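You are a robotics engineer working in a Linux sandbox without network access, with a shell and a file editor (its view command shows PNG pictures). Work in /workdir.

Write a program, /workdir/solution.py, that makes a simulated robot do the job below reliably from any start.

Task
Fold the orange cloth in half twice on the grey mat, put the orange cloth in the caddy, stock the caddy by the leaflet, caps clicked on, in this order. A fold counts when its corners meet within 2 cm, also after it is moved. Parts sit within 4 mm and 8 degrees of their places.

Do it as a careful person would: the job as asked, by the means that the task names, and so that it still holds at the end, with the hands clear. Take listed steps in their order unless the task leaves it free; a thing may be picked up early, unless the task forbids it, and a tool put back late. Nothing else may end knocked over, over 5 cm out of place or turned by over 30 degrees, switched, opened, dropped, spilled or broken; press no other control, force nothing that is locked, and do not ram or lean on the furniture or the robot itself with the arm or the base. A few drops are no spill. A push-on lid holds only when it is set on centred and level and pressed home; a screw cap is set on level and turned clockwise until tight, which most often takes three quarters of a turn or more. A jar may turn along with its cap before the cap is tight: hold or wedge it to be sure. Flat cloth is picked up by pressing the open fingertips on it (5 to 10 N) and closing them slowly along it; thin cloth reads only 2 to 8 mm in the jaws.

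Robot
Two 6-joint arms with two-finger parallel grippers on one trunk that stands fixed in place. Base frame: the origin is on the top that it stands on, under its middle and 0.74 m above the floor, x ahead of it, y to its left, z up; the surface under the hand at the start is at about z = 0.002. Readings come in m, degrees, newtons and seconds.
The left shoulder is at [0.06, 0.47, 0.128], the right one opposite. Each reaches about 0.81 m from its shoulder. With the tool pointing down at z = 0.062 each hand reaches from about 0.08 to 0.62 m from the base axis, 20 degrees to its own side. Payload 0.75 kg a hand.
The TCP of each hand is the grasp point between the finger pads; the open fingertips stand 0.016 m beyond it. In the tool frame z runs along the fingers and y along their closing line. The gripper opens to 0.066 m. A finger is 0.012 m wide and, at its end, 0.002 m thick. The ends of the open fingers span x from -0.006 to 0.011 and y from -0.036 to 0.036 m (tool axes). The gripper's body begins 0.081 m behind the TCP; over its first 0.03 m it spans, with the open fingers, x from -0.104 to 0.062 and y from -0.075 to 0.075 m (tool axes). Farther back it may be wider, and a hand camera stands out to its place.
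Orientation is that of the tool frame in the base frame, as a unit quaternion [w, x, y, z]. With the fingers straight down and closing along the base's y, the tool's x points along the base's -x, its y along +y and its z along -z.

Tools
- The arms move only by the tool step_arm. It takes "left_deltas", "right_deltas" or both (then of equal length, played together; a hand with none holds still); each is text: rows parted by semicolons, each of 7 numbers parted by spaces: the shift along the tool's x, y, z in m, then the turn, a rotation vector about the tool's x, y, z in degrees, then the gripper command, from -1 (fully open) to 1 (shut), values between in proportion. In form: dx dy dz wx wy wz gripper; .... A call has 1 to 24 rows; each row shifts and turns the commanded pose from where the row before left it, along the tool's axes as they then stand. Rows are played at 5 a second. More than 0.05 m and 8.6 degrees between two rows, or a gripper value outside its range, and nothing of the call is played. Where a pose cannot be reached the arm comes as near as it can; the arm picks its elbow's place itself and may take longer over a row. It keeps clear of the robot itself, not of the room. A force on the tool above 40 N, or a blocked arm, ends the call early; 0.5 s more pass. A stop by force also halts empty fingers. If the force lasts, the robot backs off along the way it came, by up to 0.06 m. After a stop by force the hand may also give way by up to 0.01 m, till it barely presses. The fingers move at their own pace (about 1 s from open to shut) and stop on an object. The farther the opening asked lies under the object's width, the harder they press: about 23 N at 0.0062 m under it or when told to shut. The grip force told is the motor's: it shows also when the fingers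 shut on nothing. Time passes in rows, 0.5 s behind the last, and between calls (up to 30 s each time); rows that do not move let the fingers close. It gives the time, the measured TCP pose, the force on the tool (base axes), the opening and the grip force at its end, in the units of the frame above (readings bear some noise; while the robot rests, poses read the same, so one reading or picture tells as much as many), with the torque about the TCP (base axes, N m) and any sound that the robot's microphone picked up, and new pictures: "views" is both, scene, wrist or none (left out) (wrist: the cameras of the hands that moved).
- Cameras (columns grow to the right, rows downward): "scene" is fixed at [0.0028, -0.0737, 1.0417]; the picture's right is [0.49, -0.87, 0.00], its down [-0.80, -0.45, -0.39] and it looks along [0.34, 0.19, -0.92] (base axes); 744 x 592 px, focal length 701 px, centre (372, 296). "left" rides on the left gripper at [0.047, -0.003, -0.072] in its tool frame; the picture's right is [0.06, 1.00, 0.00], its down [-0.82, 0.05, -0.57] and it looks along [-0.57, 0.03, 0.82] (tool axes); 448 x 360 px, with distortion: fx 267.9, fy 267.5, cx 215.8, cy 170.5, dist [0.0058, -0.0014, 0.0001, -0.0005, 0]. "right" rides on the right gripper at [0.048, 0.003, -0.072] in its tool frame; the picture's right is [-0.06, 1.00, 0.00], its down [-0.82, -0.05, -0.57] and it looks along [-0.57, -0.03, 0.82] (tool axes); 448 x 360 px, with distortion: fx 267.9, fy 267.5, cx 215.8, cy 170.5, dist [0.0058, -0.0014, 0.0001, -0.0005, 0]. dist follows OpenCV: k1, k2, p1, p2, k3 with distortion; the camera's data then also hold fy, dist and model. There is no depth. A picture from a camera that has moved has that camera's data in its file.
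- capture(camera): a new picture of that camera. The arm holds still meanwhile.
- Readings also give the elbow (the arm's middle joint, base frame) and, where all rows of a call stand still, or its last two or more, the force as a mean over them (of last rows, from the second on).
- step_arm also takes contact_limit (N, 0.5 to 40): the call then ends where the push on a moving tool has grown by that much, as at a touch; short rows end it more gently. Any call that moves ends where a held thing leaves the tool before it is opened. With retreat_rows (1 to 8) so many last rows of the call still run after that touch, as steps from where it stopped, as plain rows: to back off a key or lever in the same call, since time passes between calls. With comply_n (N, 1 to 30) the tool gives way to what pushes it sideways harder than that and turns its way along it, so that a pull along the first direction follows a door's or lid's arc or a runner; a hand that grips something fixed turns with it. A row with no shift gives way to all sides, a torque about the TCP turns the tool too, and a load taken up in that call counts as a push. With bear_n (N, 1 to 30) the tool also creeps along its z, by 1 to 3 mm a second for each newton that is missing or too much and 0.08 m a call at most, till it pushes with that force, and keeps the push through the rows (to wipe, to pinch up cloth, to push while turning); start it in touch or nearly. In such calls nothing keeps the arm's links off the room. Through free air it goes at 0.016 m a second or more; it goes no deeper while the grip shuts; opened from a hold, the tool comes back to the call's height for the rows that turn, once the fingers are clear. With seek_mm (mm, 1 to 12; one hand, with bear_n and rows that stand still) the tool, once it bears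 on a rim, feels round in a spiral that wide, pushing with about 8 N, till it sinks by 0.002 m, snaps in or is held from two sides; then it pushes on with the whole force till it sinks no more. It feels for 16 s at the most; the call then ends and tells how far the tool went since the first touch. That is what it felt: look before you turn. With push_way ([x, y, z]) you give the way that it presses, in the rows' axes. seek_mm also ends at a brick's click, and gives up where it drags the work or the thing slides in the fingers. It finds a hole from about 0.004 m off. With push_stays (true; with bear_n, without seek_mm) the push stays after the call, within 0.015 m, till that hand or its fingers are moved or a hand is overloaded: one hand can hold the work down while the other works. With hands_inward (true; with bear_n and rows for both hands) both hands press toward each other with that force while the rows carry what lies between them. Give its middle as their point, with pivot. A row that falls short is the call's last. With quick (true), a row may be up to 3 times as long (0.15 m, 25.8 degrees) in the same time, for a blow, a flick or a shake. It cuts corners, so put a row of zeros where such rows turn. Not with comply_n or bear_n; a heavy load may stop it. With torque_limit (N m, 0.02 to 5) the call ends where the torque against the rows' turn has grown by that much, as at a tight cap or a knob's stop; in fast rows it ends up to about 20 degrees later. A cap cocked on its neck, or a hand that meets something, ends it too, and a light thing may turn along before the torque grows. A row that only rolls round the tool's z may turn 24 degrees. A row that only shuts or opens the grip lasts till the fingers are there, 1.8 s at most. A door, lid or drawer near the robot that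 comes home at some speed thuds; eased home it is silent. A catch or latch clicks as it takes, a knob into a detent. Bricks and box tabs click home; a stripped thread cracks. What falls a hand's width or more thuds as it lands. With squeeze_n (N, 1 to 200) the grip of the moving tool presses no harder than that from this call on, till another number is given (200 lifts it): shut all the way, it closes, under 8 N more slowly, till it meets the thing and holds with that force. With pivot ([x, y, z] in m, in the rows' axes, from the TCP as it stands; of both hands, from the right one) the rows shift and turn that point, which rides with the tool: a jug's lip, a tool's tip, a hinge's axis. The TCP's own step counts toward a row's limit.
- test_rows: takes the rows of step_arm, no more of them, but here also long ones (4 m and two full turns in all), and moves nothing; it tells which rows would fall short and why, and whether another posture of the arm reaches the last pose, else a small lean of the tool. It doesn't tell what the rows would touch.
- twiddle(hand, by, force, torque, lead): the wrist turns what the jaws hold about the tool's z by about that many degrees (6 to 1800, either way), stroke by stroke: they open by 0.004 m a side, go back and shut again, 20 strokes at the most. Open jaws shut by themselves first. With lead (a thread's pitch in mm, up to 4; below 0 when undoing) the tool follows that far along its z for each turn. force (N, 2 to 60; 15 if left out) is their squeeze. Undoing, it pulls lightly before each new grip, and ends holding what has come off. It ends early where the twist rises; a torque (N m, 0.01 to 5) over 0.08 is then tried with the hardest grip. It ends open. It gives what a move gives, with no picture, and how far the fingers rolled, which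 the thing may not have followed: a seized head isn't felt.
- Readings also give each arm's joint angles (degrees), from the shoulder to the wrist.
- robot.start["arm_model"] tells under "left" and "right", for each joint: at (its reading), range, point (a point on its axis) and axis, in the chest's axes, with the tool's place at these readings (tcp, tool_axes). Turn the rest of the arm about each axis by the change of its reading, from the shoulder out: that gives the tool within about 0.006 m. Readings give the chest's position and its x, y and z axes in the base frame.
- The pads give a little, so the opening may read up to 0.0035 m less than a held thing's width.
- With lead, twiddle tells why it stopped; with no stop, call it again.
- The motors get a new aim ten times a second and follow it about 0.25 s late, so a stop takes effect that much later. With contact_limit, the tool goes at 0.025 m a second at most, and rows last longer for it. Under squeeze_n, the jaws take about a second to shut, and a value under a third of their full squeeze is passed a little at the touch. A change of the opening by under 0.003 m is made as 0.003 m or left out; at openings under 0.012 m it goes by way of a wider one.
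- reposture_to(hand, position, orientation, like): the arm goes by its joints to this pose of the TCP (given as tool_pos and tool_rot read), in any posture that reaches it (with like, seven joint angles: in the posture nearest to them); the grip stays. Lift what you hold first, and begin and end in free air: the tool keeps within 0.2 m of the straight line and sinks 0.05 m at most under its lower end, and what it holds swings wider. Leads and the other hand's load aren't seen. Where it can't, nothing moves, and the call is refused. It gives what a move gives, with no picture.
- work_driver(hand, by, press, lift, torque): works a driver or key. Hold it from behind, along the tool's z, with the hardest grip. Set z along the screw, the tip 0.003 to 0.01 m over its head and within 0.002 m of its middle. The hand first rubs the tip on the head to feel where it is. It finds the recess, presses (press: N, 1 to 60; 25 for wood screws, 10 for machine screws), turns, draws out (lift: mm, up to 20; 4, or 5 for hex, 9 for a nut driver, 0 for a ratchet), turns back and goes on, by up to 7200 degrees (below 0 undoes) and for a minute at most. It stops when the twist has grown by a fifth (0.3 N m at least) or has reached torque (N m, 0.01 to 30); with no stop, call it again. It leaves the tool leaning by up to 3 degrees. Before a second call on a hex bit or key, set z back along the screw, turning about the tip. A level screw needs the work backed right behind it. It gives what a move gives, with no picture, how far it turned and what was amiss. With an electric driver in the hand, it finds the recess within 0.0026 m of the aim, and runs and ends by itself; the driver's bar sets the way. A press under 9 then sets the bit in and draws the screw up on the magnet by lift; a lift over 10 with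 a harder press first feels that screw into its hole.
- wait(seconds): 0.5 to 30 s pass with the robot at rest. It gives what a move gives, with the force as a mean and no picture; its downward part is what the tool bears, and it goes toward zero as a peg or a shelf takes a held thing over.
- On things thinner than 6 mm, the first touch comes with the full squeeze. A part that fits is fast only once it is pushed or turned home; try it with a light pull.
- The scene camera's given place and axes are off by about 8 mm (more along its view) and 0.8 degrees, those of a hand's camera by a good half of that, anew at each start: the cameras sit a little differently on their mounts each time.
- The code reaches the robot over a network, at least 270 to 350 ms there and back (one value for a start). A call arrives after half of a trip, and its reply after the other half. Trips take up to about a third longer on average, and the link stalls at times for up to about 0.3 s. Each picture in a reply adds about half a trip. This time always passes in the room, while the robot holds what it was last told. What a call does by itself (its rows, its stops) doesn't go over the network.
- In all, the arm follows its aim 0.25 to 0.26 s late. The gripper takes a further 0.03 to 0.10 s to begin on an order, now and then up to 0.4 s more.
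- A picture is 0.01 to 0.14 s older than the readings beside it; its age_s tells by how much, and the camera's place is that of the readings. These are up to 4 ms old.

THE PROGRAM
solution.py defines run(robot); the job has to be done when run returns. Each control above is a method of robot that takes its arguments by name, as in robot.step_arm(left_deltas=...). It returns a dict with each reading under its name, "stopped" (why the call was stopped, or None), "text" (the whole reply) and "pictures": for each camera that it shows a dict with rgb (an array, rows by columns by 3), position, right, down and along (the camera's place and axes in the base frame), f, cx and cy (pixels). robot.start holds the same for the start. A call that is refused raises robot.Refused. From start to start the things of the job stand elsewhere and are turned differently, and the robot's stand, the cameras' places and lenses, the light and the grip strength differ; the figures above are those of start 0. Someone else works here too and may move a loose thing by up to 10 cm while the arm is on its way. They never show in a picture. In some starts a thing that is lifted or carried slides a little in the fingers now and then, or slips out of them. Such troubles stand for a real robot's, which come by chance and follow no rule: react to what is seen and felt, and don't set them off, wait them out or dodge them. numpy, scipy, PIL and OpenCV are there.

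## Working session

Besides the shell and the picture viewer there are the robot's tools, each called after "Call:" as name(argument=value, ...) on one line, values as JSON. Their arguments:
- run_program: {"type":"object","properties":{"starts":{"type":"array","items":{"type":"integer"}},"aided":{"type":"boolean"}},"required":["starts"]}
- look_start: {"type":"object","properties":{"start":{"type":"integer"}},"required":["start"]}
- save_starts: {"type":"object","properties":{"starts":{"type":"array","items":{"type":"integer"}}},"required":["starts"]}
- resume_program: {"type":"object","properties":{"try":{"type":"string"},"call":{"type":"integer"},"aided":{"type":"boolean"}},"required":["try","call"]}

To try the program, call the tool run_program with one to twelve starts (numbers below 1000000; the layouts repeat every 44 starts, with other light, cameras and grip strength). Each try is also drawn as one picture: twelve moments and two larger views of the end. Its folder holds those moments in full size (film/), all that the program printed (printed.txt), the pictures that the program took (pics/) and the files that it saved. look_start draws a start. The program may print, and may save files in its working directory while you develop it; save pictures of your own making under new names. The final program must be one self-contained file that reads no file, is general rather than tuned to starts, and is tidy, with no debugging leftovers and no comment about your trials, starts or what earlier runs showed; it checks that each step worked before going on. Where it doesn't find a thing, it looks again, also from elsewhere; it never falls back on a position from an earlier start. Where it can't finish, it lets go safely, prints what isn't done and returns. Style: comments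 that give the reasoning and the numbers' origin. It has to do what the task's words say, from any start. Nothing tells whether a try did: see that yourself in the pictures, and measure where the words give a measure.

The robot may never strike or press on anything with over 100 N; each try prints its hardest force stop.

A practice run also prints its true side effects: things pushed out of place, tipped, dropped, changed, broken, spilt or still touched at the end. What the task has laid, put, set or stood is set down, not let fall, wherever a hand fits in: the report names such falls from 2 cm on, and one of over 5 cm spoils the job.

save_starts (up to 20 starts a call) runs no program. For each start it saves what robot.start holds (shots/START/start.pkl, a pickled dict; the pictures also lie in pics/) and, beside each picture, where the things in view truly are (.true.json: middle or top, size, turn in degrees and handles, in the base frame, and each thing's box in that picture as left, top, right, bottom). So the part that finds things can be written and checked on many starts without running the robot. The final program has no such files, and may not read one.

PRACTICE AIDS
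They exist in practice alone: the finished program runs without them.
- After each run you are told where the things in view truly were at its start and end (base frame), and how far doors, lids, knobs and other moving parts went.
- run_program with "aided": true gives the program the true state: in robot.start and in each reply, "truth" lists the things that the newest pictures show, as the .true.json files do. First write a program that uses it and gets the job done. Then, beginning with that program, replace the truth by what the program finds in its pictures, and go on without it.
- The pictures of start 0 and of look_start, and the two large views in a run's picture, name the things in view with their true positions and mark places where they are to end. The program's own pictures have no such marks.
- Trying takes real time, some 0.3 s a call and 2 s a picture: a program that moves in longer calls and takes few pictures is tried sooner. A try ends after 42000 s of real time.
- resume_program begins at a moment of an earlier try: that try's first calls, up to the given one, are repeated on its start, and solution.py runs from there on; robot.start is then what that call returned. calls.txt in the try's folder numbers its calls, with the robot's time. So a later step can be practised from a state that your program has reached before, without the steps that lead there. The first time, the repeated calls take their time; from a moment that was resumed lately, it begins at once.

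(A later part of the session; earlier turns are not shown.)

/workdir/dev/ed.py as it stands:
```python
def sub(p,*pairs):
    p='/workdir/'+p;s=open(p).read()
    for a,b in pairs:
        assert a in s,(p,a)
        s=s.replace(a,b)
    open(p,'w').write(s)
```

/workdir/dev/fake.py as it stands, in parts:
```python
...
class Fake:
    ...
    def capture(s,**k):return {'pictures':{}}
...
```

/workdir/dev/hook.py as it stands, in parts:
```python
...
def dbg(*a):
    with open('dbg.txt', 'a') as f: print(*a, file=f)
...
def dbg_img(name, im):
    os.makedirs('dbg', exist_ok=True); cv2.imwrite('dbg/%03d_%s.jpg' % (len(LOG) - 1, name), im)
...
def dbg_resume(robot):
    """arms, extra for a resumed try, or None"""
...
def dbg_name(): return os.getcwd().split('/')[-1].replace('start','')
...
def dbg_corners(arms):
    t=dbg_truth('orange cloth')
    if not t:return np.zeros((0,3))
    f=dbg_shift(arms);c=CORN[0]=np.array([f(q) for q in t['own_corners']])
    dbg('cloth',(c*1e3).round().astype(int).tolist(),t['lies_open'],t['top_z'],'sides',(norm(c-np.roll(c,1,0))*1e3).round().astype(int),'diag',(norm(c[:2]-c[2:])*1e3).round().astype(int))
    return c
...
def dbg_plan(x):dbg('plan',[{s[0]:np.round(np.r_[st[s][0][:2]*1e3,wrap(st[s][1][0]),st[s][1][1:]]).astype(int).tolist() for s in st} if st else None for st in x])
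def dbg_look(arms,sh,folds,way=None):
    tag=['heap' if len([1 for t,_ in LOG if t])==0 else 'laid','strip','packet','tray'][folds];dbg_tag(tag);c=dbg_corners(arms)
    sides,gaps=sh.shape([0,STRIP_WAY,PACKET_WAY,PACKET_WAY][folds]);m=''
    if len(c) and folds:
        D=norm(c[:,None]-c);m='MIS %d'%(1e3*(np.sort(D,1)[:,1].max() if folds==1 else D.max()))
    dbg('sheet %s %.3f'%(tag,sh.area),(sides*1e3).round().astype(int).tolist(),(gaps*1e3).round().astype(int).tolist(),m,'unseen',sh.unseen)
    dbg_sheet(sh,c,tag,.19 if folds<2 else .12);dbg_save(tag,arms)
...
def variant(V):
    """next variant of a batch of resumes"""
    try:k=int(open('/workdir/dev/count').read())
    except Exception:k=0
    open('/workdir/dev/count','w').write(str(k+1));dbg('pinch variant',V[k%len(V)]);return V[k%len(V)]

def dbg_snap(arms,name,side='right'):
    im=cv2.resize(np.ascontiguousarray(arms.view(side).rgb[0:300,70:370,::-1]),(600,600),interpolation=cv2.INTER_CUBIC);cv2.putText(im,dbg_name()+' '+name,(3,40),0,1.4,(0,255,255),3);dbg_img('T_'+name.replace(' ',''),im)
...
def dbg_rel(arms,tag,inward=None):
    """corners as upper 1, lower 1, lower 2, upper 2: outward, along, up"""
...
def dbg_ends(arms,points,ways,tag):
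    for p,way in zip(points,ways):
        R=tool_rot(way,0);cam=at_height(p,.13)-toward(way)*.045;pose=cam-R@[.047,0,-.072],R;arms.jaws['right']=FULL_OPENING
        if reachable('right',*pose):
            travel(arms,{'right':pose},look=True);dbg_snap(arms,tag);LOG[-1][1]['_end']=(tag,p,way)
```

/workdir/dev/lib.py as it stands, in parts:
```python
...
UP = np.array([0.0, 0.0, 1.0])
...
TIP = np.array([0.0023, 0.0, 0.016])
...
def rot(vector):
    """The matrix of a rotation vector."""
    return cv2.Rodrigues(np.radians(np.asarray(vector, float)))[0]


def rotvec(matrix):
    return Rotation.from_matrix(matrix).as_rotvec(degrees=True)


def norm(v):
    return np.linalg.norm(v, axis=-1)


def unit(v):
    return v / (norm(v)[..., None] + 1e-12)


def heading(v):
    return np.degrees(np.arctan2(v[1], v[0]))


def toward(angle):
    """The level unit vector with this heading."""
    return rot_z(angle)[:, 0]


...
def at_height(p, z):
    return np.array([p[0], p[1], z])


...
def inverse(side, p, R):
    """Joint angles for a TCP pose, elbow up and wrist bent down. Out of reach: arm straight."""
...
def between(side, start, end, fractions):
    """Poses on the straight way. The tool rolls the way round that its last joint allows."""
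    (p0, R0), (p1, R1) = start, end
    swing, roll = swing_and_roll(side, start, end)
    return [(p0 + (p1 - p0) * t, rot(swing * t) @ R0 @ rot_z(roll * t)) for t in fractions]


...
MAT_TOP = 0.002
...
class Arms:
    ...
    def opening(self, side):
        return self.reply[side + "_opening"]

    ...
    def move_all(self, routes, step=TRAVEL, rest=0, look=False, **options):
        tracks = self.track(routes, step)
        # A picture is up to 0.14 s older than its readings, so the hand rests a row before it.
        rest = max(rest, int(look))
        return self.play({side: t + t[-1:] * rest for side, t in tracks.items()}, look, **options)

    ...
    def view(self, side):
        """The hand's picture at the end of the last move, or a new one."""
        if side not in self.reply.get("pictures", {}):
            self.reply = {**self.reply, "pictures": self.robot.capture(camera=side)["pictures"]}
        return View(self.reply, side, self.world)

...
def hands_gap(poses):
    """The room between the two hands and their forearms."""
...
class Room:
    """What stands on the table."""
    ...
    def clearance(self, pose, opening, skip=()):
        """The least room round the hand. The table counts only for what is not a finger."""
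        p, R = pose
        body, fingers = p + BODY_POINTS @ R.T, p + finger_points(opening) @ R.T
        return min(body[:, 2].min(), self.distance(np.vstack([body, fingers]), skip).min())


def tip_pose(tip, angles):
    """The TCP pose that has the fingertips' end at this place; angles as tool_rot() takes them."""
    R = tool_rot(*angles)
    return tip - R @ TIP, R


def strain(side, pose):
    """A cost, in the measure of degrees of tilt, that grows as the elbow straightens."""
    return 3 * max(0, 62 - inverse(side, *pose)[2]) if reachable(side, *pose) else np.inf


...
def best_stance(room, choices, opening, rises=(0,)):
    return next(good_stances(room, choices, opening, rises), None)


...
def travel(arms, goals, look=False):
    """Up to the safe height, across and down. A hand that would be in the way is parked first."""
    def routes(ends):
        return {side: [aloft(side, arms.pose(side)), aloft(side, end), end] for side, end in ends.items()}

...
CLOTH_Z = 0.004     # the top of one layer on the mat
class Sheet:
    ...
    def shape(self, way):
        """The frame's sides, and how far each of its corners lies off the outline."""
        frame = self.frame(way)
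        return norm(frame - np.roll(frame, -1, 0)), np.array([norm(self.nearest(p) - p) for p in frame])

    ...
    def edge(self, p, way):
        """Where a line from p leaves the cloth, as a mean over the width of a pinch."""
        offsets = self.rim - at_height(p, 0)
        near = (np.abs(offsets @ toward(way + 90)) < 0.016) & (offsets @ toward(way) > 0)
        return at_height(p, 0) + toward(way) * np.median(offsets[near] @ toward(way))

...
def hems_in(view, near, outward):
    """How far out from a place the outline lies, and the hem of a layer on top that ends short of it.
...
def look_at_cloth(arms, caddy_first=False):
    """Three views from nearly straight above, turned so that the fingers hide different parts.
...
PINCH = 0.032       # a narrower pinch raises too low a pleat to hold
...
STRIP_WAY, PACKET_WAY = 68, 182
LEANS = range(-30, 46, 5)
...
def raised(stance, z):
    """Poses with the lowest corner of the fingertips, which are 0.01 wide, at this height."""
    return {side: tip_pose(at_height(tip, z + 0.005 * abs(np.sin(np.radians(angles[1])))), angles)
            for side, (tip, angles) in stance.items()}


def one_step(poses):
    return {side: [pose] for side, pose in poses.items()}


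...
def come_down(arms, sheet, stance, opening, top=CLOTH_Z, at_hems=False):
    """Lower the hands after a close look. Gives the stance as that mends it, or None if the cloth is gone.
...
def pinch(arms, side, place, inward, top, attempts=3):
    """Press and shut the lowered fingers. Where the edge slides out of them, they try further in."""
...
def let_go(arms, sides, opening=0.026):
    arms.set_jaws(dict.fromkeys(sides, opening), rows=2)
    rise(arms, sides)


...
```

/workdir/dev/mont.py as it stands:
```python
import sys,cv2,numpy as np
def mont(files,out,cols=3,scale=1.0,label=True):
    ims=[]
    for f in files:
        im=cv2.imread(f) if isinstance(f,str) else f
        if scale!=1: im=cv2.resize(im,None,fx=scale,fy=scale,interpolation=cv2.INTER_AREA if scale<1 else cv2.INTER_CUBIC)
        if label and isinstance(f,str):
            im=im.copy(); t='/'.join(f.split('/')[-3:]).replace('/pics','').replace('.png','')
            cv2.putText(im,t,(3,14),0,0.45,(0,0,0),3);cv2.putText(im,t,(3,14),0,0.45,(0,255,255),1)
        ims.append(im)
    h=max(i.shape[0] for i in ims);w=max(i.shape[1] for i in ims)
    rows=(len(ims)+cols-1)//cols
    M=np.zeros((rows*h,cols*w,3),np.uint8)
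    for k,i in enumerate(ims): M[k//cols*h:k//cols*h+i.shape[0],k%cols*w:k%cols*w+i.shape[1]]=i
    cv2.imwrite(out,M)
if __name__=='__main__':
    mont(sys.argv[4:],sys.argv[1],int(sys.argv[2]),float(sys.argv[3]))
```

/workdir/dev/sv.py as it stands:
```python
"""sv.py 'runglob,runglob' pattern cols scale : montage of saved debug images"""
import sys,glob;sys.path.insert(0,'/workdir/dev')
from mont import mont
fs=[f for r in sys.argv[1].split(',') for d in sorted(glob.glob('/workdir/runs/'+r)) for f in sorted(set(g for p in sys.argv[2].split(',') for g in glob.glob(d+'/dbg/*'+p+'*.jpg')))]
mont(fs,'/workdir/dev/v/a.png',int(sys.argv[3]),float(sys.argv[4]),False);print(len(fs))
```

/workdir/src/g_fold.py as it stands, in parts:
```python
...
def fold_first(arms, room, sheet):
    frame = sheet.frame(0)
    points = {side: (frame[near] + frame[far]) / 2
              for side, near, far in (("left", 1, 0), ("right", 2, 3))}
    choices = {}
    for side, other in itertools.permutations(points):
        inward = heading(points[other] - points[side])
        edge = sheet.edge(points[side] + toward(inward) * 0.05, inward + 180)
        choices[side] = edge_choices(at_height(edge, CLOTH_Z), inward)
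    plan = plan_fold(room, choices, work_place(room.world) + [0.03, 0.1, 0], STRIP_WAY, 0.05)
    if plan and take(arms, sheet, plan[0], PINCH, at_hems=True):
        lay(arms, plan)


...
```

View /workdir/dev/v/a.png

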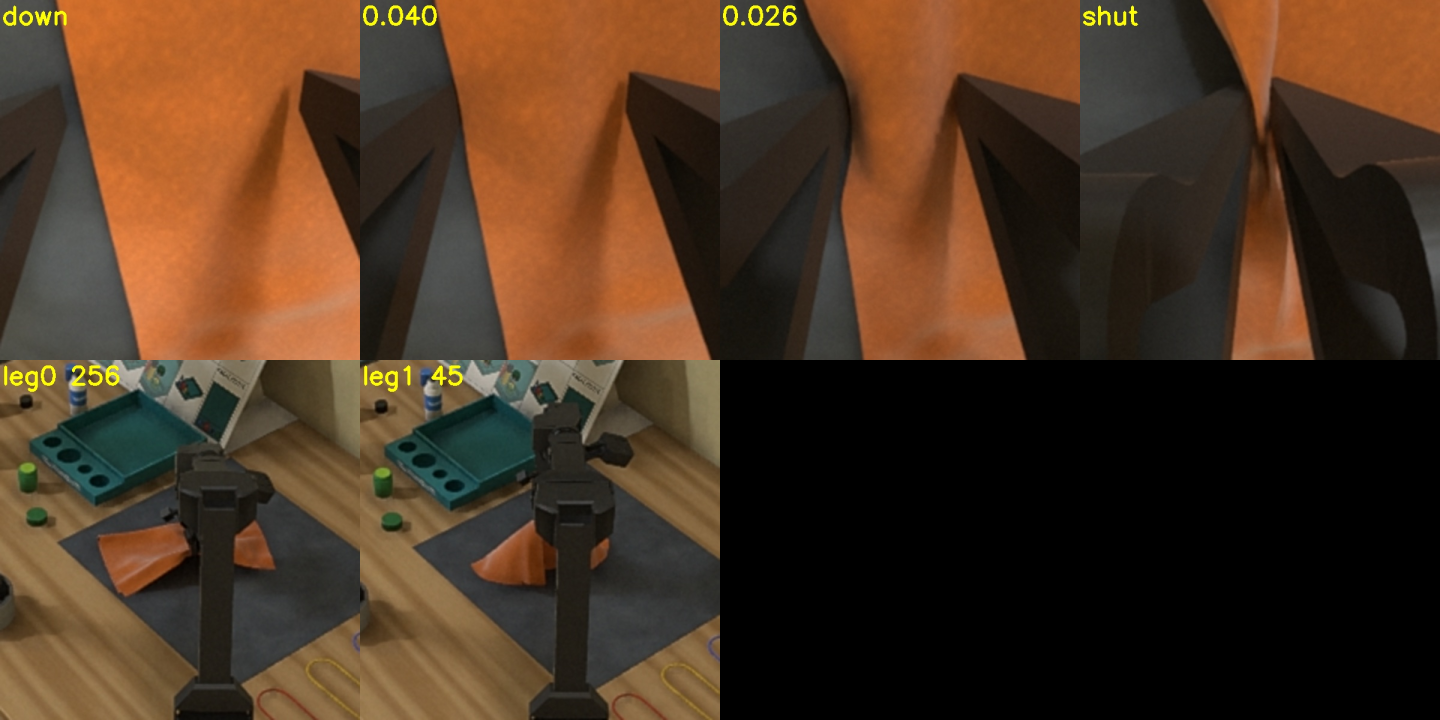

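```bash
cd /workdir && cat dev/replay.py | head -60; cat dev/fake.py; sed -n '/^rel start/,$p' runs/065_start2/dbg.txt | grep -v '^ *[0-9]* *[0-9]* [lr] n' | cut -c1-200 | head -12; grep -h '^plan' runs/065_start3/dbg.txt | tail -2 | cut -c1-600
```

```text
import sys;sys.path.insert(0,'/workdir/dev')
from lib import *
import lib
from logv import load,rundir
from mont import mont
lib.dbg_move=lambda *a:None
lib.dbg=lambda *a:print(*a)
class Replay:
    Refused=Exception
    def __init__(s,run):
        s.log=load(run);s.start=s.log[0][1];s.i=0
    def __getattr__(s,n):
        def f(**k):
            s.i+=1;return s.log[s.i][1]
        return f
def draw(v,things=('mat','caddy'),scale=1):
    im=cv2.resize(np.ascontiguousarray(v.rgb[...,::-1]),None,fx=scale,fy=scale,interpolation=cv2.INTER_CUBIC)
    w=v.world
    for t,es in(('mat',[MAT_EDGES]),('caddy',[CADDY_EDGES,RIM_EDGES])):
        if t not in things or t not in w.rough:continue
        for e in es:
            P=w.point(t,e.at)
            for p in v.pixels(P)[v.depth(P)>.02]:
                cv2.circle(im,tuple(np.clip((p+.5)*scale-.5,-1e4,1e4).round().astype(int).tolist()),1,(0,0,255),-1)
    return im
def offline_survey(run,last=None):
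    log=load(run);w=World()
    allv=[]
    for i,(t,r) in enumerate(log):
        if i==0 or (t not in('','survey')):continue
        if last and i>last:break
        allv+=[View(r,s,w) for s in SHOULDER if s in r.get('pictures',{})]
    views=allv[:12]
    for side in SHOULDER:
        own = [view for view in views if view.side == side]
        w.mounts[side] = (np.mean([v.given_mount[0] for v in own], 0),Rotation.from_matrix([v.given_mount[1] for v in own]).mean().as_matrix())
        w.learn_cast(own)
    w.adjust(views, ("fingers",), WIDE)
    w.put("mat", *find_rectangle(views, View.grey, MAT_HALF, MAT_TOP))
    assert find_caddy(w, [view for view in views if view.side == "left"], ("mat",))
    w.adjust(views, ("mat", "caddy"), WIDE, keep=False)
    for v in allv:v.balance()
    w.adjust(allv, ("mat", "caddy"), WIDE)
    return log,w,allv
"""a robot that only adds up its rows, for catching exceptions"""
import sys;sys.path.insert(0,'/workdir/dev')
from replay import *
class Fake:
    Refused=Exception
    def __init__(s,reply):
        s.start=dict(reply);s.start['pictures']={};s.r=dict(s.start);s.n=0;s.pose={k:read_pose(reply,k) for k in SHOULDER}
    def step_arm(s,**k):
        r=dict(s.r);s.n+=1
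        for side in SHOULDER:
            if side+'_deltas' not in k:continue
            p,R=s.pose[side];rows=k[side+'_deltas'].split(';');assert len(rows)<=24
            for row in rows:
                v=np.array(row.split(),float);assert norm(v[:3])<=.05 and norm(v[3:6])<=8.6,v
                p=p+R@v[:3];R=R@rot(v[3:6]);q=inverse(side,p,R)
                if not reachable(side,p,R,0):print('unreachable',side,p,q)
            s.pose[side]=p,R;r[side+'_tool_pos']=p;r[side+'_tool_rot']=np.roll(Rotation.from_matrix(R).as_quat(),1)
            r[side+'_opening']=max(.002,(1-v[6])/2*.066);r[side+'_grasp_force']=20.
        r['stopped']=None;r['text']='';r['time_s']+=len(rows)*.2+.8;s.r=r;return r
    def capture(s,**k):return {'pictures':{}}
def state(run,name):
    f=sorted(glob.glob(rundir(run)+f'/state_{name}*.pkl'),key=lambda f:int(f[:-4].split('_')[-1]))[0];k,wd,a,e=pickle.load(open(f,'rb'));w=World();vars(w).update(wd);return w,int(f[:-4].split('_')[-1])
def sheet_at(run,name,log=None,n=3):
    w,i=state(run,name);log=log or load(run);off=0
    l=open(rundir(run)+'/dbg.txt').readline().split()
    if l[0]=='resumed':off=int(l[1][:-4].split('_')[-1])
    vs=[View(r,'right',w) for t,r in log[:i-off+1] if 'right' in r.get('pictures',{})][-n:]
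    w.adjust(vs,('mat','caddy'),CLOSE,keep=False);return Sheet.seen_in(vs,np.array([.37,-.12,0])),w,log[i-off][1]
import glob
rel start [[9, 138, 3], [1, 139, 3], [-1, -139, 14], [9, -138, 18]]
hems -1.2 -23.5 0.006 0.005
slid [ 2. 14.  0.] [ 5.  1. -9.]
rel slid [[-2, 134, 5], [1, 139, 3], [-6, -139, 15], [-2, -133, 18]]
hems -8.0 -18.2 0.293 0.051
## packet
cloth [[203, -76, 18], [449, -178, 5], [452, -183, 3], [199, -70, 15]] 0.51 0.018 sides [  8 267   6 278] diag [272 273]
sheet packet 0.518 [281, 144, 281, 140] [9, 5, 1, 1] MIS 277 unseen 0
saved packet 120 365.3
rel start [[2, 134, 5], [5, 139, 3], [-5, -139, 15], [-1, -133, 18]]
hems -1.0 -11.5 0.332 0.048
## packet
plan [{'l': [361, 10, -90, 10, 0], 'r': [361, -250, 90, 0, 0]}, {'l': [361, 10, -90, 20, 0], 'r': [361, -250, 90, 0, 0]}, {'l': [182, -152, -22, 20, -30], 'r': [423, -249, 158, 0, 0]}, {'l': [210, -82, -22, 10, -15], 'r': [451, -179, 158, 0, 0]}, {'l': [248, 13, -22, 0, 0], 'r': [489, -85, 158, 0, -15]}, {'l': [253, 24, -22, 0, 0], 'r': [494, -74, 158, 0, -15]}]
plan [{'l': [369, -32, -112, 30, 0], 'r': [321, -153, 68, 20, 0]}, {'l': [369, -32, -112, 30, 15], 'r': [321, -153, 68, 20, 0]}, {'l': [450, 7, -88, 30, 15], 'r': [454, -123, 92, 20, 0]}, {'l': [355, 4, -88, 30, 15], 'r': [359, -126, 92, 20, 0]}, {'l': [253, 1, -88, 30, 15], 'r': [257, -130, 92, 20, 0]}, {'l': [241, 0, -88, 30, 15], 'r': [245, -130, 92, 20, 0]}]
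```

```bash
cd /workdir && python dev/sv.py '065_start2,065_start3,065_start1' S_strip,S_packet 5 .45; python - <<'E'
import cv2
a=cv2.imread('/workdir/dev/v/a.png');import glob
f=sorted(glob.glob('/workdir/runs/065_start2/film/*'));print(len(f),f[-1]);b=cv2.imread(f[-1]);print(a.shape,b.shape)
import numpy as np
b=cv2.resize(b,None,fx=a.shape[0]/b.shape[0],fy=a.shape[0]/b.shape[0]);cv2.imwrite('/workdir/dev/v/a.png',np.hstack([a,b[:a.shape[0]]]))
E
```

```text
8
12 /workdir/runs/065_start2/film/11_450s.png
(540, 1350, 3) (400, 640, 3)
```

View /workdir/dev/v/a.png

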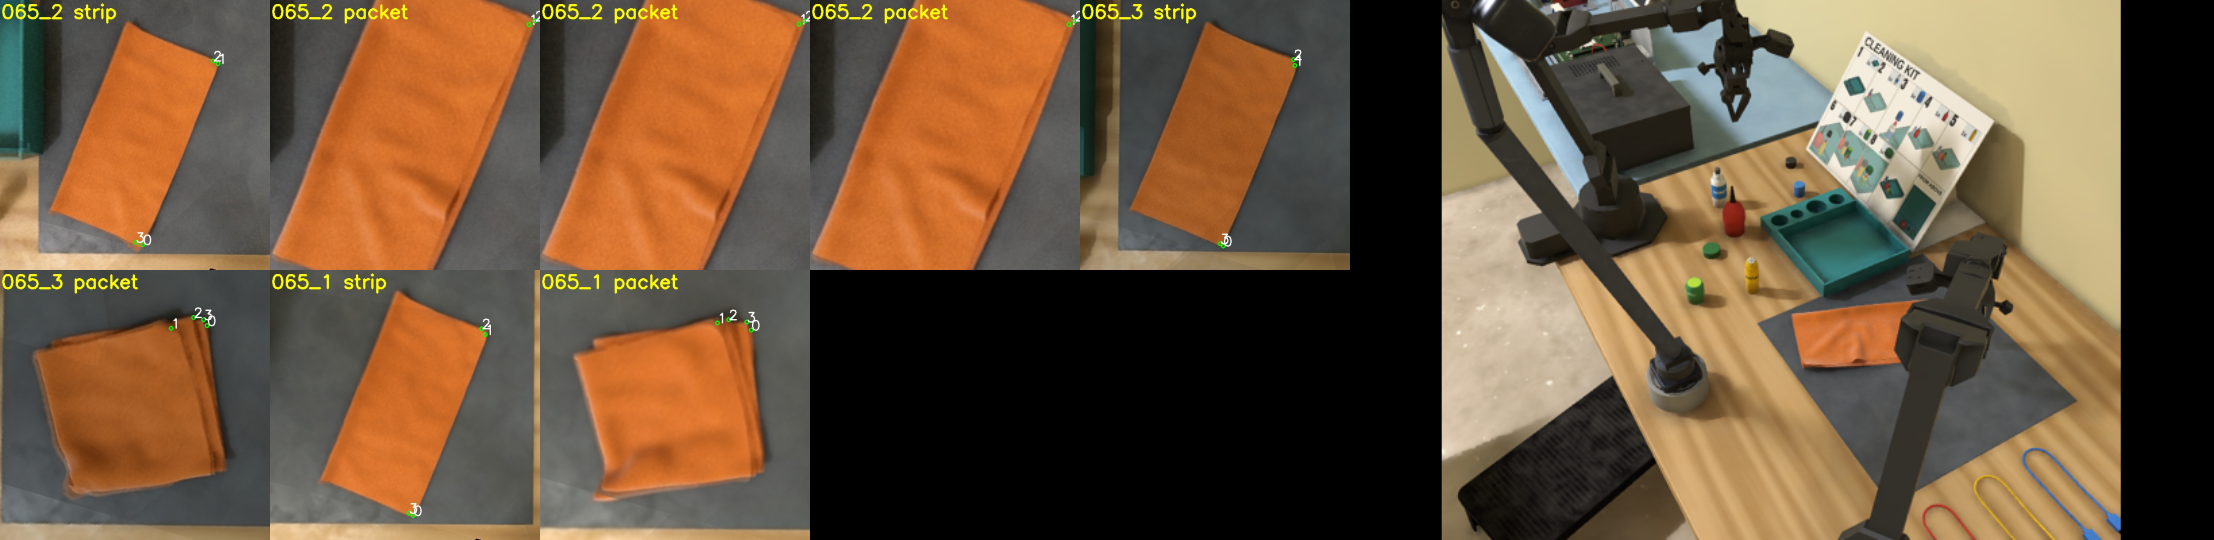

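```bash
cd /workdir && python dev/sv.py '065_start*' T_pulled,T_Lhover 8 .4; grep -n "^TRAY\|^BLOCK\|^MAT_" src/*.py; for d in runs/065*; do grep -h '^pinch left' $d/dbg.txt | tail -1; done | tr '\n' ' '
```

```text
14
src/b_view.py:7:MAT_HALF = np.array([0.21, 0.19])
src/b_view.py:8:MAT_TOP = 0.002
src/b_view.py:9:BLOCK = (np.array([-0.1, -0.125, 0.0]), np.array([0.1, -0.063, 0.024]))
src/b_view.py:10:TRAY = (np.array([-0.1, -0.063, 0.0]), np.array([0.1, 0.125, 0.034]))
src/b_view.py:11:TRAY_MIDDLE = np.array([0.0, 0.031, 0.004])
src/b_view.py:12:TRAY_HALF = np.array([0.096, 0.09])
src/b_view.py:41:MAT_EDGES = Edges(r for r in box_edges(np.r_[-MAT_HALF, 0], np.r_[MAT_HALF, MAT_TOP])
pinch left 0.0024 pinch left 0.002 pinch left 0.0022 pinch left 0.0022 pinch left 0.0087 pinch left 0.0 pinch left 0.0048 pinch left 0.0124 
```

View /workdir/dev/v/a.png

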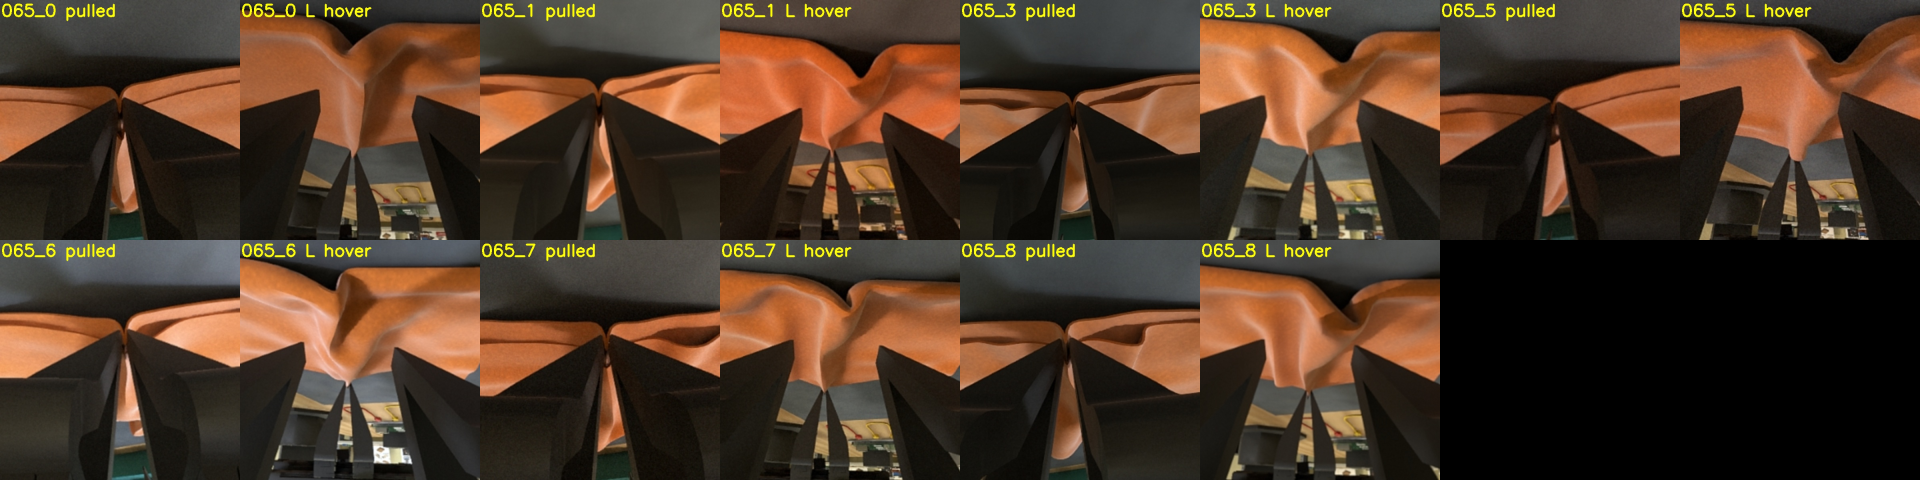

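```bash
cd /workdir && python - <<'E'
import sys;sys.path.insert(0,'dev')
from ed import sub
sub('src/g_fold.py',("""    points = {side: (frame[near] + frame[far]) / 2
""","""    points = {side: (frame[near] + frame[far]) / 2 + unit(frame[near] - frame[far]) * 0.006
"""))
E
cat > dev/x29.py <<'E'
def main(robot):
    arms,e=dbg_resume(robot);room=Room(arms.world)
    sh=look_at_cloth(arms);dbg_corners(arms);fold_first(arms,room,sh);sh=look_at_cloth(arms);dbg_look(arms,sh,1)
    frame=sh.frame(STRIP_WAY);o,c=(frame[1]+frame[2])/2,(frame[0]+frame[3])/2;inward=heading(c-o);hem=at_height(sh.edge(o+toward(inward)*.05,inward+180),CLOTH_Z)
    dbg_rel(arms,'start',inward);arms.jaws['right']=PINCH
    travel(arms, raised({"right": (hem + toward(inward) * 0.01, (inward, 20, 0))}, 0.045), look=True)
    hems_in(arms.view("right"), hem, inward + 180);dbg_snap(arms,'hem')
E
python dev/build.py dev dev/x29.py; for s in 3 6 1; do grep -h '^saved laid' runs/065_start$s/dbg.txt | tail -1; done; cat dev/build.py
```

```text
saved laid 59 192.0
saved laid 101 333.0
saved laid 80 256.9
"""build.py dev [experiment.py] | final | lib"""
import sys,glob,re
parts=[open(f).read().rstrip('\n')+'\n' for f in sorted(glob.glob('/workdir/src/*.py'))]
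src='\n\n'.join(parts)
if sys.argv[1]=='final':
    src='\n'.join(l for l in src.split('\n') if not l.rstrip().endswith('#DBG'))
    assert 'dbg' not in src.lower()
    open('/workdir/solution.py','w').write(src)
else:
    src=src.replace('def run(robot):','def main(robot):')+'\n\n'+open('/workdir/dev/hook.py').read()
    open('/workdir/dev/lib.py','w').write(src)
    if sys.argv[1]=='dev':
        if len(sys.argv)>2:src+='\n\n'+open(sys.argv[2]).read()
        src+='\n\ndef run(robot):\n    dev_run(robot, main)\n'
        open('/workdir/solution.py','w').write(src)
compile(src,'s','exec')
```

Call:
resume_program(try="065_start3", call=59, aided=true)

```text
start 3: the program ran to its end; ended at 280 s after 30 calls; force stops 0; side effects: none; picture: runs/066_start3/film.png
truly, at the start (base frame, m): orange cloth middle [0.403, -0.126, 0.019], its own corners [[0.294, -0.099, 0.003], [0.356, -0.157, 0.003], [0.468, -0.224, 0.005], [0.468, -0.012, 0.004]], 37% lying open; grey mat top [0.375, -0.145, 0.002], turned -90.0 degrees; caddy top [0.446, 0.2, 0.004], turned -90.0 degrees; white spray bottle middle [0.4, 0.433, 0.048], turned 146.0 degrees; red air blower middle [0.142, 0.165, 0.059], turned -32.0 degrees; yellow swab tube middle [0.227, 0.153, 0.039], turned -153.0 degrees; green putty pot middle [0.025, 0.302, 0.022], turned -145.0 degrees; blue bottle cap middle [0.314, 0.337, 0.015], turned 52.0 degrees; black tube cap middle [0.206, 0.402, 0.009], turned -45.0 degrees; green pot lid middle [0.246, 0.295, 0.008], turned -62.0 degrees; teal cleaning caddy middle [0.415, 0.2, 0.017], turned -90.0 degrees; leaflet middle [0.644, 0.285, 0.133], turned -90.0 degrees
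truly, at the end (base frame, m): orange cloth middle [0.346, -0.078, 0.004], its own corners [[0.191, -0.089, 0.007], [0.448, -0.185, 0.003], [0.456, -0.186, 0.003], [0.195, -0.09, 0.003]], 51% lying open; grey mat top [0.375, -0.145, 0.002], turned -90.0 degrees; caddy top [0.446, 0.2, 0.004], turned -90.0 degrees; white spray bottle middle [0.4, 0.433, 0.048], turned 146.0 degrees; red air blower middle [0.142, 0.165, 0.059], turned -32.0 degrees; yellow swab tube middle [0.227, 0.153, 0.039], turned -153.0 degrees; green putty pot middle [0.025, 0.302, 0.022], turned -145.0 degrees; blue bottle cap middle [0.314, 0.337, 0.015], turned 52.0 degrees; black tube cap middle [0.206, 0.402, 0.009], turned -45.0 degrees; green pot lid middle [0.246, 0.295, 0.008], turned -62.0 degrees; teal cleaning caddy middle [0.415, 0.2, 0.017], turned -90.0 degrees; blue data lead middle [0.427, -0.453, 0.002]; leaflet middle [0.644, 0.285, 0.133], turned -90.0 degrees
```

Call:
resume_program(try="065_start1", call=80, aided=true)

```text
start 1: the program ran to its end; ended at 332 s after 24 calls; force stops 0; side effects: none; picture: runs/067_start1/film.png
truly, at the start (base frame, m): orange cloth middle [0.406, -0.093, 0.021], its own corners [[0.305, -0.051, 0.013], [0.358, -0.102, 0.003], [0.484, -0.205, 0.005], [0.478, 0.008, 0.005]], 36% lying open; caddy top [0.422, 0.25, 0.005], turned 178.0 degrees; white spray bottle middle [0.216, 0.284, 0.048], turned -82.0 degrees; red air blower middle [0.239, 0.215, 0.059], turned -22.0 degrees; yellow swab tube middle [0.275, 0.441, 0.039], turned 132.0 degrees; green putty pot middle [0.213, 0.407, 0.022], turned -35.0 degrees; blue bottle cap middle [0.427, 0.448, 0.015], turned 16.0 degrees; black tube cap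 middle [0.36, 0.459, 0.009], turned 120.0 degrees; green pot lid middle [0.258, 0.507, 0.008], turned -57.0 degrees; blue data plug middle [0.403, -0.445, 0.004], turned 90.0 degrees; yellow data plug middle [0.354, -0.445, 0.004], turned 90.0 degrees; blue data plug middle [0.451, -0.445, 0.004], turned 90.0 degrees; yellow data plug middle [0.306, -0.445, 0.004], turned 90.0 degrees; blue data lead middle [0.427, -0.353, 0.002]; yellow data lead middle [0.33, -0.353, 0.002]; disk test rig middle [0.325, -0.66, 0.056], turned -90.0 degrees
truly, at the end (base frame, m): orange cloth middle [0.35, -0.075, 0.004], its own corners [[0.2, -0.089, 0.007], [0.458, -0.178, 0.015], [0.453, -0.187, 0.008], [0.195, -0.079, 0.003]], 51% lying open; grey mat top [0.375, -0.045, 0.002], turned -90.0 degrees; caddy top [0.422, 0.25, 0.005], turned 178.0 degrees; white spray bottle middle [0.216, 0.284, 0.048], turned -82.0 degrees; red air blower middle [0.239, 0.215, 0.059], turned -22.0 degrees; yellow swab tube middle [0.275, 0.441, 0.039], turned 132.0 degrees; green putty pot middle [0.213, 0.407, 0.022], turned -35.0 degrees; blue bottle cap middle [0.427, 0.448, 0.015], turned 16.0 degrees; black tube cap middle [0.36, 0.459, 0.009], turned 120.0 degrees; green pot lid middle [0.258, 0.507, 0.008], turned -57.0 degrees; yellow data lead middle [0.33, -0.353, 0.002]; red data lead middle [0.233, -0.353, 0.002]; blue data lead middle [0.427, -0.353, 0.002]; teal cleaning caddy middle [0.423, 0.281, 0.018], turned 178.0 degrees; yellow data plug middle [0.306, -0.445, 0.004], turned 90.0 degrees; yellow data plug middle [0.354, -0.445, 0.004], turned 90.0 degrees
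```

```bash
cd /workdir; for r in 066 067; do grep -h '^rel\|^hems\|^sheet\|^saved\|^shift\|^pinch' runs/$r*/dbg.txt | cut -c1-170; done; python dev/sv.py '066*,067*' S_strip,T_hem 4 .6
```

```text
shift [-0.2  0. ] 50 50
shift [0.1 0.8] 50 50
pinch left 0.0022
pinch right 0.0006
pinch right 0.0022
sheet strip 0.531 [141, 285, 146, 282] [1, 2, 8, 3] MIS 8 unseen 0
saved strip 87 272.9
rel start [[-1, 131, 3], [-3, 139, 3], [3, -139, 3], [3, -143, 7]]
hems -1.0 -5.2 0.003 0.003
shift [-0.   0.1] 50 50
shift [0.2 1.2] 49 49
pinch left 0.0022
pinch right 0.0068
sheet strip 0.525 [144, 289, 137, 283] [1, 7, 6, 0] MIS 12 unseen 0
saved strip 102 325.5
rel start [[-9, 141, 15], [1, 140, 8], [-1, -140, 3], [6, -131, 7]]
hems -1.0 -11.5 0.005 0.005
4
```

View /workdir/dev/v/a.png

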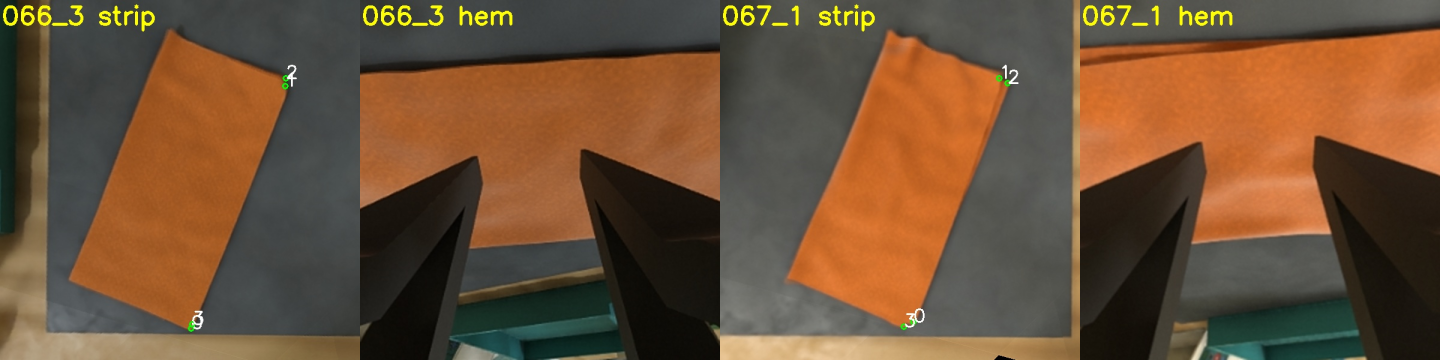

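```bash
cd /workdir && python - <<'E'
import sys;sys.path.insert(0,'dev')
from ed import sub
sub('src/g_fold.py',(" + unit(frame[near] - frame[far]) * 0.006",""))
E
cat > dev/x30.py <<'E'
def scene(arms,tag,at,half=70):
    r=arms.robot.capture(camera='scene');P=r['pictures']['scene']
    m=at-P['position'];u=int(P['cx']+P['f']*(m@P['right'])/(m@P['along']));v=int(P['cy']+P['f']*(m@P['down'])/(m@P['along']))
    im=np.pad(P['rgb'][...,::-1],((200,200),(200,200),(0,0)))[v+200-half:v+200+half,u+200-half:u+200+half];im=cv2.resize(np.ascontiguousarray(im),(600,600),interpolation=cv2.INTER_CUBIC)
    cv2.putText(im,dbg_name()+' '+tag,(3,40),0,1.4,(0,255,255),3);dbg_img('T_'+tag,im)
def classic(arms,room,sh):
    f=sh.frame(STRIP_WAY);f=[at_height(p,MAT_TOP) for p in f]   # 0 near closed, 1 near open, 2 far open, 3 far closed
    a=unit(f[2]-f[1]+f[3]-f[0]);b=unit(f[0]-f[1]+f[3]-f[2]);dbg_rel(arms,'start',heading(b))
    d={'left':unit(a-b),'right':unit(a+b)};c={'left':f[0],'right':f[1]};ins={'left':INL,'right':INR}
    ch={s:[(0,c[s]+d[s]*ins[s],(heading(d[s])+fl,l,0)) for fl in(0,180) for l in LEANS] for s in c}
    op=2*max(INL,INR)+.016
    st=best_stance(room,ch,op,(0,.05));dbg_plan([st])
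    st=come_down(arms,sh,st,op,MAT_TOP);dbg_snap(arms,'down')
    for s in st:pinch(arms,s,st[s],heading(d[s]),MAT_TOP,1)
    dbg_snap(arms,'shut');dbg_rel(arms,'shut')
    end={'left':f[3]+unit(-a-b)*INL-a*SHORT,'right':f[2]+unit(-a+b)*INR-a*SHORT}
    P0={s:tip_pose(*st[s]) for s in st};ax=np.cross(UP,a);fin={}
    for th in range(TH,-50,-5):
        R=rot(ax*th)@P0['right'][1];p=at_height(end['right'],.016)-R@TIP
        if strain('right',(p,R))<40 and room.clearance((p,R),0)>.008:fin['right']=p,R;break
    dbg('theta',th)
    best=None
    for off in range(-60,61,15):
        for l in range(-45,46,5):
            for bk in range(-45,46,15):
                P=tip_pose(at_height(end['left'],.016),(st['left'][1][0]+off,l,bk));cost=strain('left',P)+norm(rotvec(P[1].T@rot(ax*60)@P0['left'][1]))
                if (best is None or cost<best[0]) and abs(inverse('left',*P)[5]-inverse('left',*P0['left'])[5])<130 and room.clearance(P,0)>.01 and hands_gap({'left':P,'right':fin['right']})>.02:best=cost,P,(off,l,bk)
    fin['left']=best[1];dbg('left',best[0],best[2])
    ts=[0.03,.15,.3,.42,.5,.58,.7,.85,.95,1];routes={}
    for s in st:
        routes[s]=[]
        for t,(p,R) in zip(ts,between(s,P0[s],fin[s],ts)):
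            tip=st[s][0]+(end[s]-st[s][0])*t;z=.014+np.interp(t,[0,.15,.42,.58,.85,1],[0,.045,APEX,APEX,.045,0]);routes[s].append((at_height(tip,z)-R@TIP,R))
    arms.move_all({s:r[:5] for s,r in routes.items()},step=.012,tied=True);dbg_rel(arms,'top');scene(arms,'top',(f[0]+f[2])/2,130)
    arms.move_all({s:r[5:] for s,r in routes.items()},step=.012,tied=True,rest=1);dbg_rel(arms,'low');dbg_snap(arms,'low');dbg('pinch',[arms.opening(s) for s in st])
    let_go(arms,st,.03);dbg_rel(arms,'laid')
    return f[2],heading(a-b)
def main(robot):
    globals().update(variant(VARS))
    arms,e=dbg_resume(robot);room=Room(arms.world)
    sh=look_at_cloth(arms);dbg_corners(arms)
    p,way=classic(arms,room,sh)
    sh=look_at_cloth(arms);dbg_look(arms,sh,2);dbg_ends(arms,[p],[way+180],'free')
INL=.016;INR=.014;SHORT=0;TH=50;APEX=.1
VARS=[{},dict(INR=.02,TH=0)]
E
rm -f dev/count; python dev/build.py dev dev/x30.py
```

```text
(no output)
```

Call:
resume_program(try="066_start3", call=87, aided=true)

```text
start 3: the program ran to its end; ended at 353 s after 32 calls; force stops 0; side effects: none; picture: runs/068_start3/film.png
truly, at the start (base frame, m): orange cloth middle [0.403, -0.126, 0.019], its own corners [[0.294, -0.099, 0.003], [0.356, -0.157, 0.003], [0.468, -0.224, 0.005], [0.468, -0.012, 0.004]], 37% lying open; grey mat top [0.375, -0.145, 0.002], turned -90.0 degrees; caddy top [0.446, 0.2, 0.004], turned -90.0 degrees; white spray bottle middle [0.4, 0.433, 0.048], turned 146.0 degrees; red air blower middle [0.142, 0.165, 0.059], turned -32.0 degrees; yellow swab tube middle [0.227, 0.153, 0.039], turned -153.0 degrees; green putty pot middle [0.025, 0.302, 0.022], turned -145.0 degrees; blue bottle cap middle [0.314, 0.337, 0.015], turned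 52.0 degrees; black tube cap middle [0.206, 0.402, 0.009], turned -45.0 degrees; green pot lid middle [0.246, 0.295, 0.008], turned -62.0 degrees; teal cleaning caddy middle [0.415, 0.2, 0.017], turned -90.0 degrees; leaflet middle [0.644, 0.285, 0.133], turned -90.0 degrees
truly, at the end (base frame, m): orange cloth middle [0.423, -0.098, 0.008], its own corners [[0.489, -0.17, 0.003], [0.441, -0.178, 0.004], [0.454, -0.181, 0.003], [0.466, -0.184, 0.02]], 27% lying open; grey mat top [0.375, -0.145, 0.002], turned -90.0 degrees; caddy top [0.446, 0.2, 0.004], turned -90.0 degrees; white spray bottle middle [0.4, 0.433, 0.048], turned 146.0 degrees; red air blower middle [0.142, 0.165, 0.059], turned -32.0 degrees; yellow swab tube middle [0.227, 0.153, 0.039], turned -153.0 degrees; green putty pot middle [0.025, 0.302, 0.022], turned -145.0 degrees; blue bottle cap middle [0.314, 0.337, 0.015], turned 52.0 degrees; black tube cap middle [0.206, 0.402, 0.009], turned -45.0 degrees; green pot lid middle [0.246, 0.295, 0.008], turned -62.0 degrees; blue data lead middle [0.427, -0.453, 0.002]; teal cleaning caddy middle [0.415, 0.2, 0.017], turned -90.0 degrees; leaflet middle [0.644, 0.285, 0.133], turned -90.0 degrees
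```

```bash
cd /workdir && cat > dev/r.sh <<'E'
for r in "$@"; do for d in /workdir/runs/$r*; do echo "== ${d##*/}"; grep -h '^rel\|^hems\|^sheet\|^pinch\|^theta\|^left\|^slid\|Error\|## [A-Z]' $d/dbg.txt | sed 's/, / /g; s/unseen.*//; s/^rel //' | awk '/^(hems|slid \[ |slid \[-|slid \[[0-9]|pinch|theta|left)/{printf "%s | ", $0; next}{print}' | sed 's/  */ /g' | cut -c1-200; done; done
E
bash dev/r.sh 068; grep -h ^plan runs/068*/dbg.txt; python dev/sv.py '068*' S_,T_ 6 .55
```

```text
== 068_start3
pinch variant {} | start [[-1 131 3] [-3 139 3] [3 -139 3] [3 -143 7]]
pinch left 0.0017 | pinch right 0.0008 | shut [[-5 122 3] [-8 135 3] [-4 -138 13] [-14 -147 3]]
theta 5 | left 94.15367928378518 (15 45 -30) | top [[-5 122 3] [-8 135 3] [-2 -2 117] [-23 -10 114]]
low [[-5 122 4] [-7 136 3] [-3 127 18] [-31 164 3]]
pinch [0.0017 0.0008] | laid [[-5 122 4] [-7 135 3] [-8 148 20] [-30 164 3]]
sheet packet 0.286 [156 137 148 160] [3 14 3 10] MIS 48 
plan [{'l': [252, 24, -66, 0, 0], 'r': [205, -87, -156, -25, 0]}]
6
```

View /workdir/dev/v/a.png

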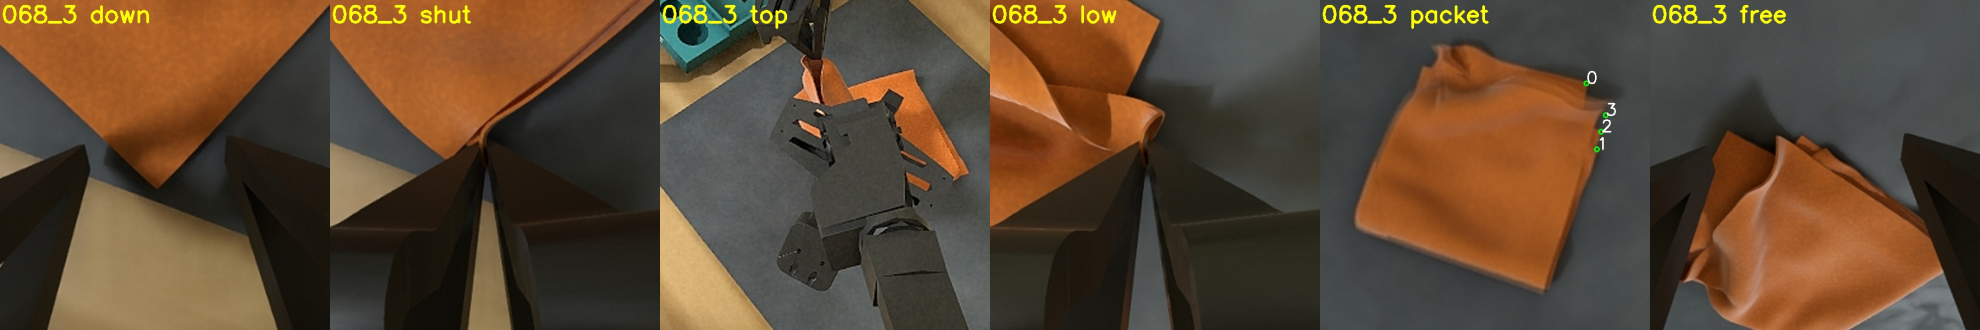

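```bash
cd /workdir && python - <<'E'
import sys;sys.path.insert(0,'dev')
from ed import sub
sub('dev/x30.py',("    for s in st:pinch(arms,s,st[s],heading(d[s]),MAT_TOP,1)\n","    for s in('right','left'):pinch(arms,s,st[s],heading(d[s]),MAT_TOP,1)\n"),
("op=2*max(INL,INR)+.016","op=min(2*max(INL,INR)+.016,.066)"),
("VARS=[{},dict(INR=.02,TH=0)]","VARS=[dict(INR=.021,SHORT=.015),dict(INR=.027,SHORT=.02)]"),
("    dbg_snap(arms,'shut');","    arms.move_all(one_step(raised(st,.01)),tied=True);dbg_snap(arms,'shut');"))
E
rm -f dev/count; python dev/build.py dev dev/x30.py
```

```text
(no output)
```

Call:
resume_program(try="066_start3", call=87)

```text
start 3: the program ran to its end; ended at 351 s after 26 calls; force stops 0; side effects: none; picture: runs/069_start3/film.png
truly, at the start (base frame, m): orange cloth middle [0.403, -0.126, 0.019], its own corners [[0.294, -0.099, 0.003], [0.356, -0.157, 0.003], [0.468, -0.224, 0.005], [0.468, -0.012, 0.004]], 37% lying open; grey mat top [0.375, -0.145, 0.002], turned -90.0 degrees; caddy top [0.446, 0.2, 0.004], turned -90.0 degrees; white spray bottle middle [0.4, 0.433, 0.048], turned 146.0 degrees; red air blower middle [0.142, 0.165, 0.059], turned -32.0 degrees; yellow swab tube middle [0.227, 0.153, 0.039], turned -153.0 degrees; green putty pot middle [0.025, 0.302, 0.022], turned -145.0 degrees; blue bottle cap middle [0.314, 0.337, 0.015], turned 52.0 degrees; black tube cap middle [0.206, 0.402, 0.009], turned -45.0 degrees; green pot lid middle [0.246, 0.295, 0.008], turned -62.0 degrees; teal cleaning caddy middle [0.415, 0.2, 0.017], turned -90.0 degrees; leaflet middle [0.644, 0.285, 0.133], turned -90.0 degrees
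truly, at the end (base frame, m): orange cloth middle [0.402, -0.107, 0.01], its own corners [[0.448, -0.186, 0.035], [0.435, -0.193, 0.003], [0.448, -0.188, 0.003], [0.427, -0.173, 0.019]], 26% lying open; grey mat top [0.375, -0.145, 0.002], turned -90.0 degrees; caddy top [0.446, 0.2, 0.004], turned -90.0 degrees; white spray bottle middle [0.4, 0.433, 0.048], turned 146.0 degrees; red air blower middle [0.142, 0.165, 0.059], turned -32.0 degrees; yellow swab tube middle [0.227, 0.153, 0.039], turned -153.0 degrees; green putty pot middle [0.025, 0.302, 0.022], turned -145.0 degrees; blue bottle cap middle [0.314, 0.337, 0.015], turned 52.0 degrees; black tube cap middle [0.206, 0.402, 0.009], turned -45.0 degrees; green pot lid middle [0.246, 0.295, 0.008], turned -62.0 degrees; blue data lead middle [0.427, -0.453, 0.002]; teal cleaning caddy middle [0.415, 0.2, 0.017], turned -90.0 degrees; leaflet middle [0.644, 0.285, 0.133], turned -90.0 degrees
```

Call:
resume_program(try="066_start3", call=87, aided=true)

```text
start 3: the program ran to its end; ended at 353 s after 33 calls; force stops 0; side effects: none; picture: runs/070_start3/film.png
truly, at the start (base frame, m): orange cloth middle [0.403, -0.126, 0.019], its own corners [[0.294, -0.099, 0.003], [0.356, -0.157, 0.003], [0.468, -0.224, 0.005], [0.468, -0.012, 0.004]], 37% lying open; grey mat top [0.375, -0.145, 0.002], turned -90.0 degrees; caddy top [0.446, 0.2, 0.004], turned -90.0 degrees; white spray bottle middle [0.4, 0.433, 0.048], turned 146.0 degrees; red air blower middle [0.142, 0.165, 0.059], turned -32.0 degrees; yellow swab tube middle [0.227, 0.153, 0.039], turned -153.0 degrees; green putty pot middle [0.025, 0.302, 0.022], turned -145.0 degrees; blue bottle cap middle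 [0.314, 0.337, 0.015], turned 52.0 degrees; black tube cap middle [0.206, 0.402, 0.009], turned -45.0 degrees; green pot lid middle [0.246, 0.295, 0.008], turned -62.0 degrees; teal cleaning caddy middle [0.415, 0.2, 0.017], turned -90.0 degrees; leaflet middle [0.644, 0.285, 0.133], turned -90.0 degrees
truly, at the end (base frame, m): orange cloth middle [0.408, -0.11, 0.01], its own corners [[0.392, -0.176, 0.031], [0.42, -0.188, 0.003], [0.428, -0.189, 0.003], [0.401, -0.16, 0.026]], 21% lying open; grey mat top [0.375, -0.145, 0.002], turned -90.0 degrees; caddy top [0.446, 0.2, 0.004], turned -90.0 degrees; white spray bottle middle [0.4, 0.433, 0.048], turned 146.0 degrees; red air blower middle [0.142, 0.165, 0.059], turned -32.0 degrees; yellow swab tube middle [0.227, 0.153, 0.039], turned -153.0 degrees; green putty pot middle [0.025, 0.302, 0.022], turned -145.0 degrees; blue bottle cap middle [0.314, 0.337, 0.015], turned 52.0 degrees; black tube cap middle [0.206, 0.402, 0.009], turned -45.0 degrees; green pot lid middle [0.246, 0.295, 0.008], turned -62.0 degrees; blue data lead middle [0.427, -0.453, 0.002]; teal cleaning caddy middle [0.415, 0.2, 0.017], turned -90.0 degrees; leaflet middle [0.644, 0.285, 0.133], turned -90.0 degrees
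```

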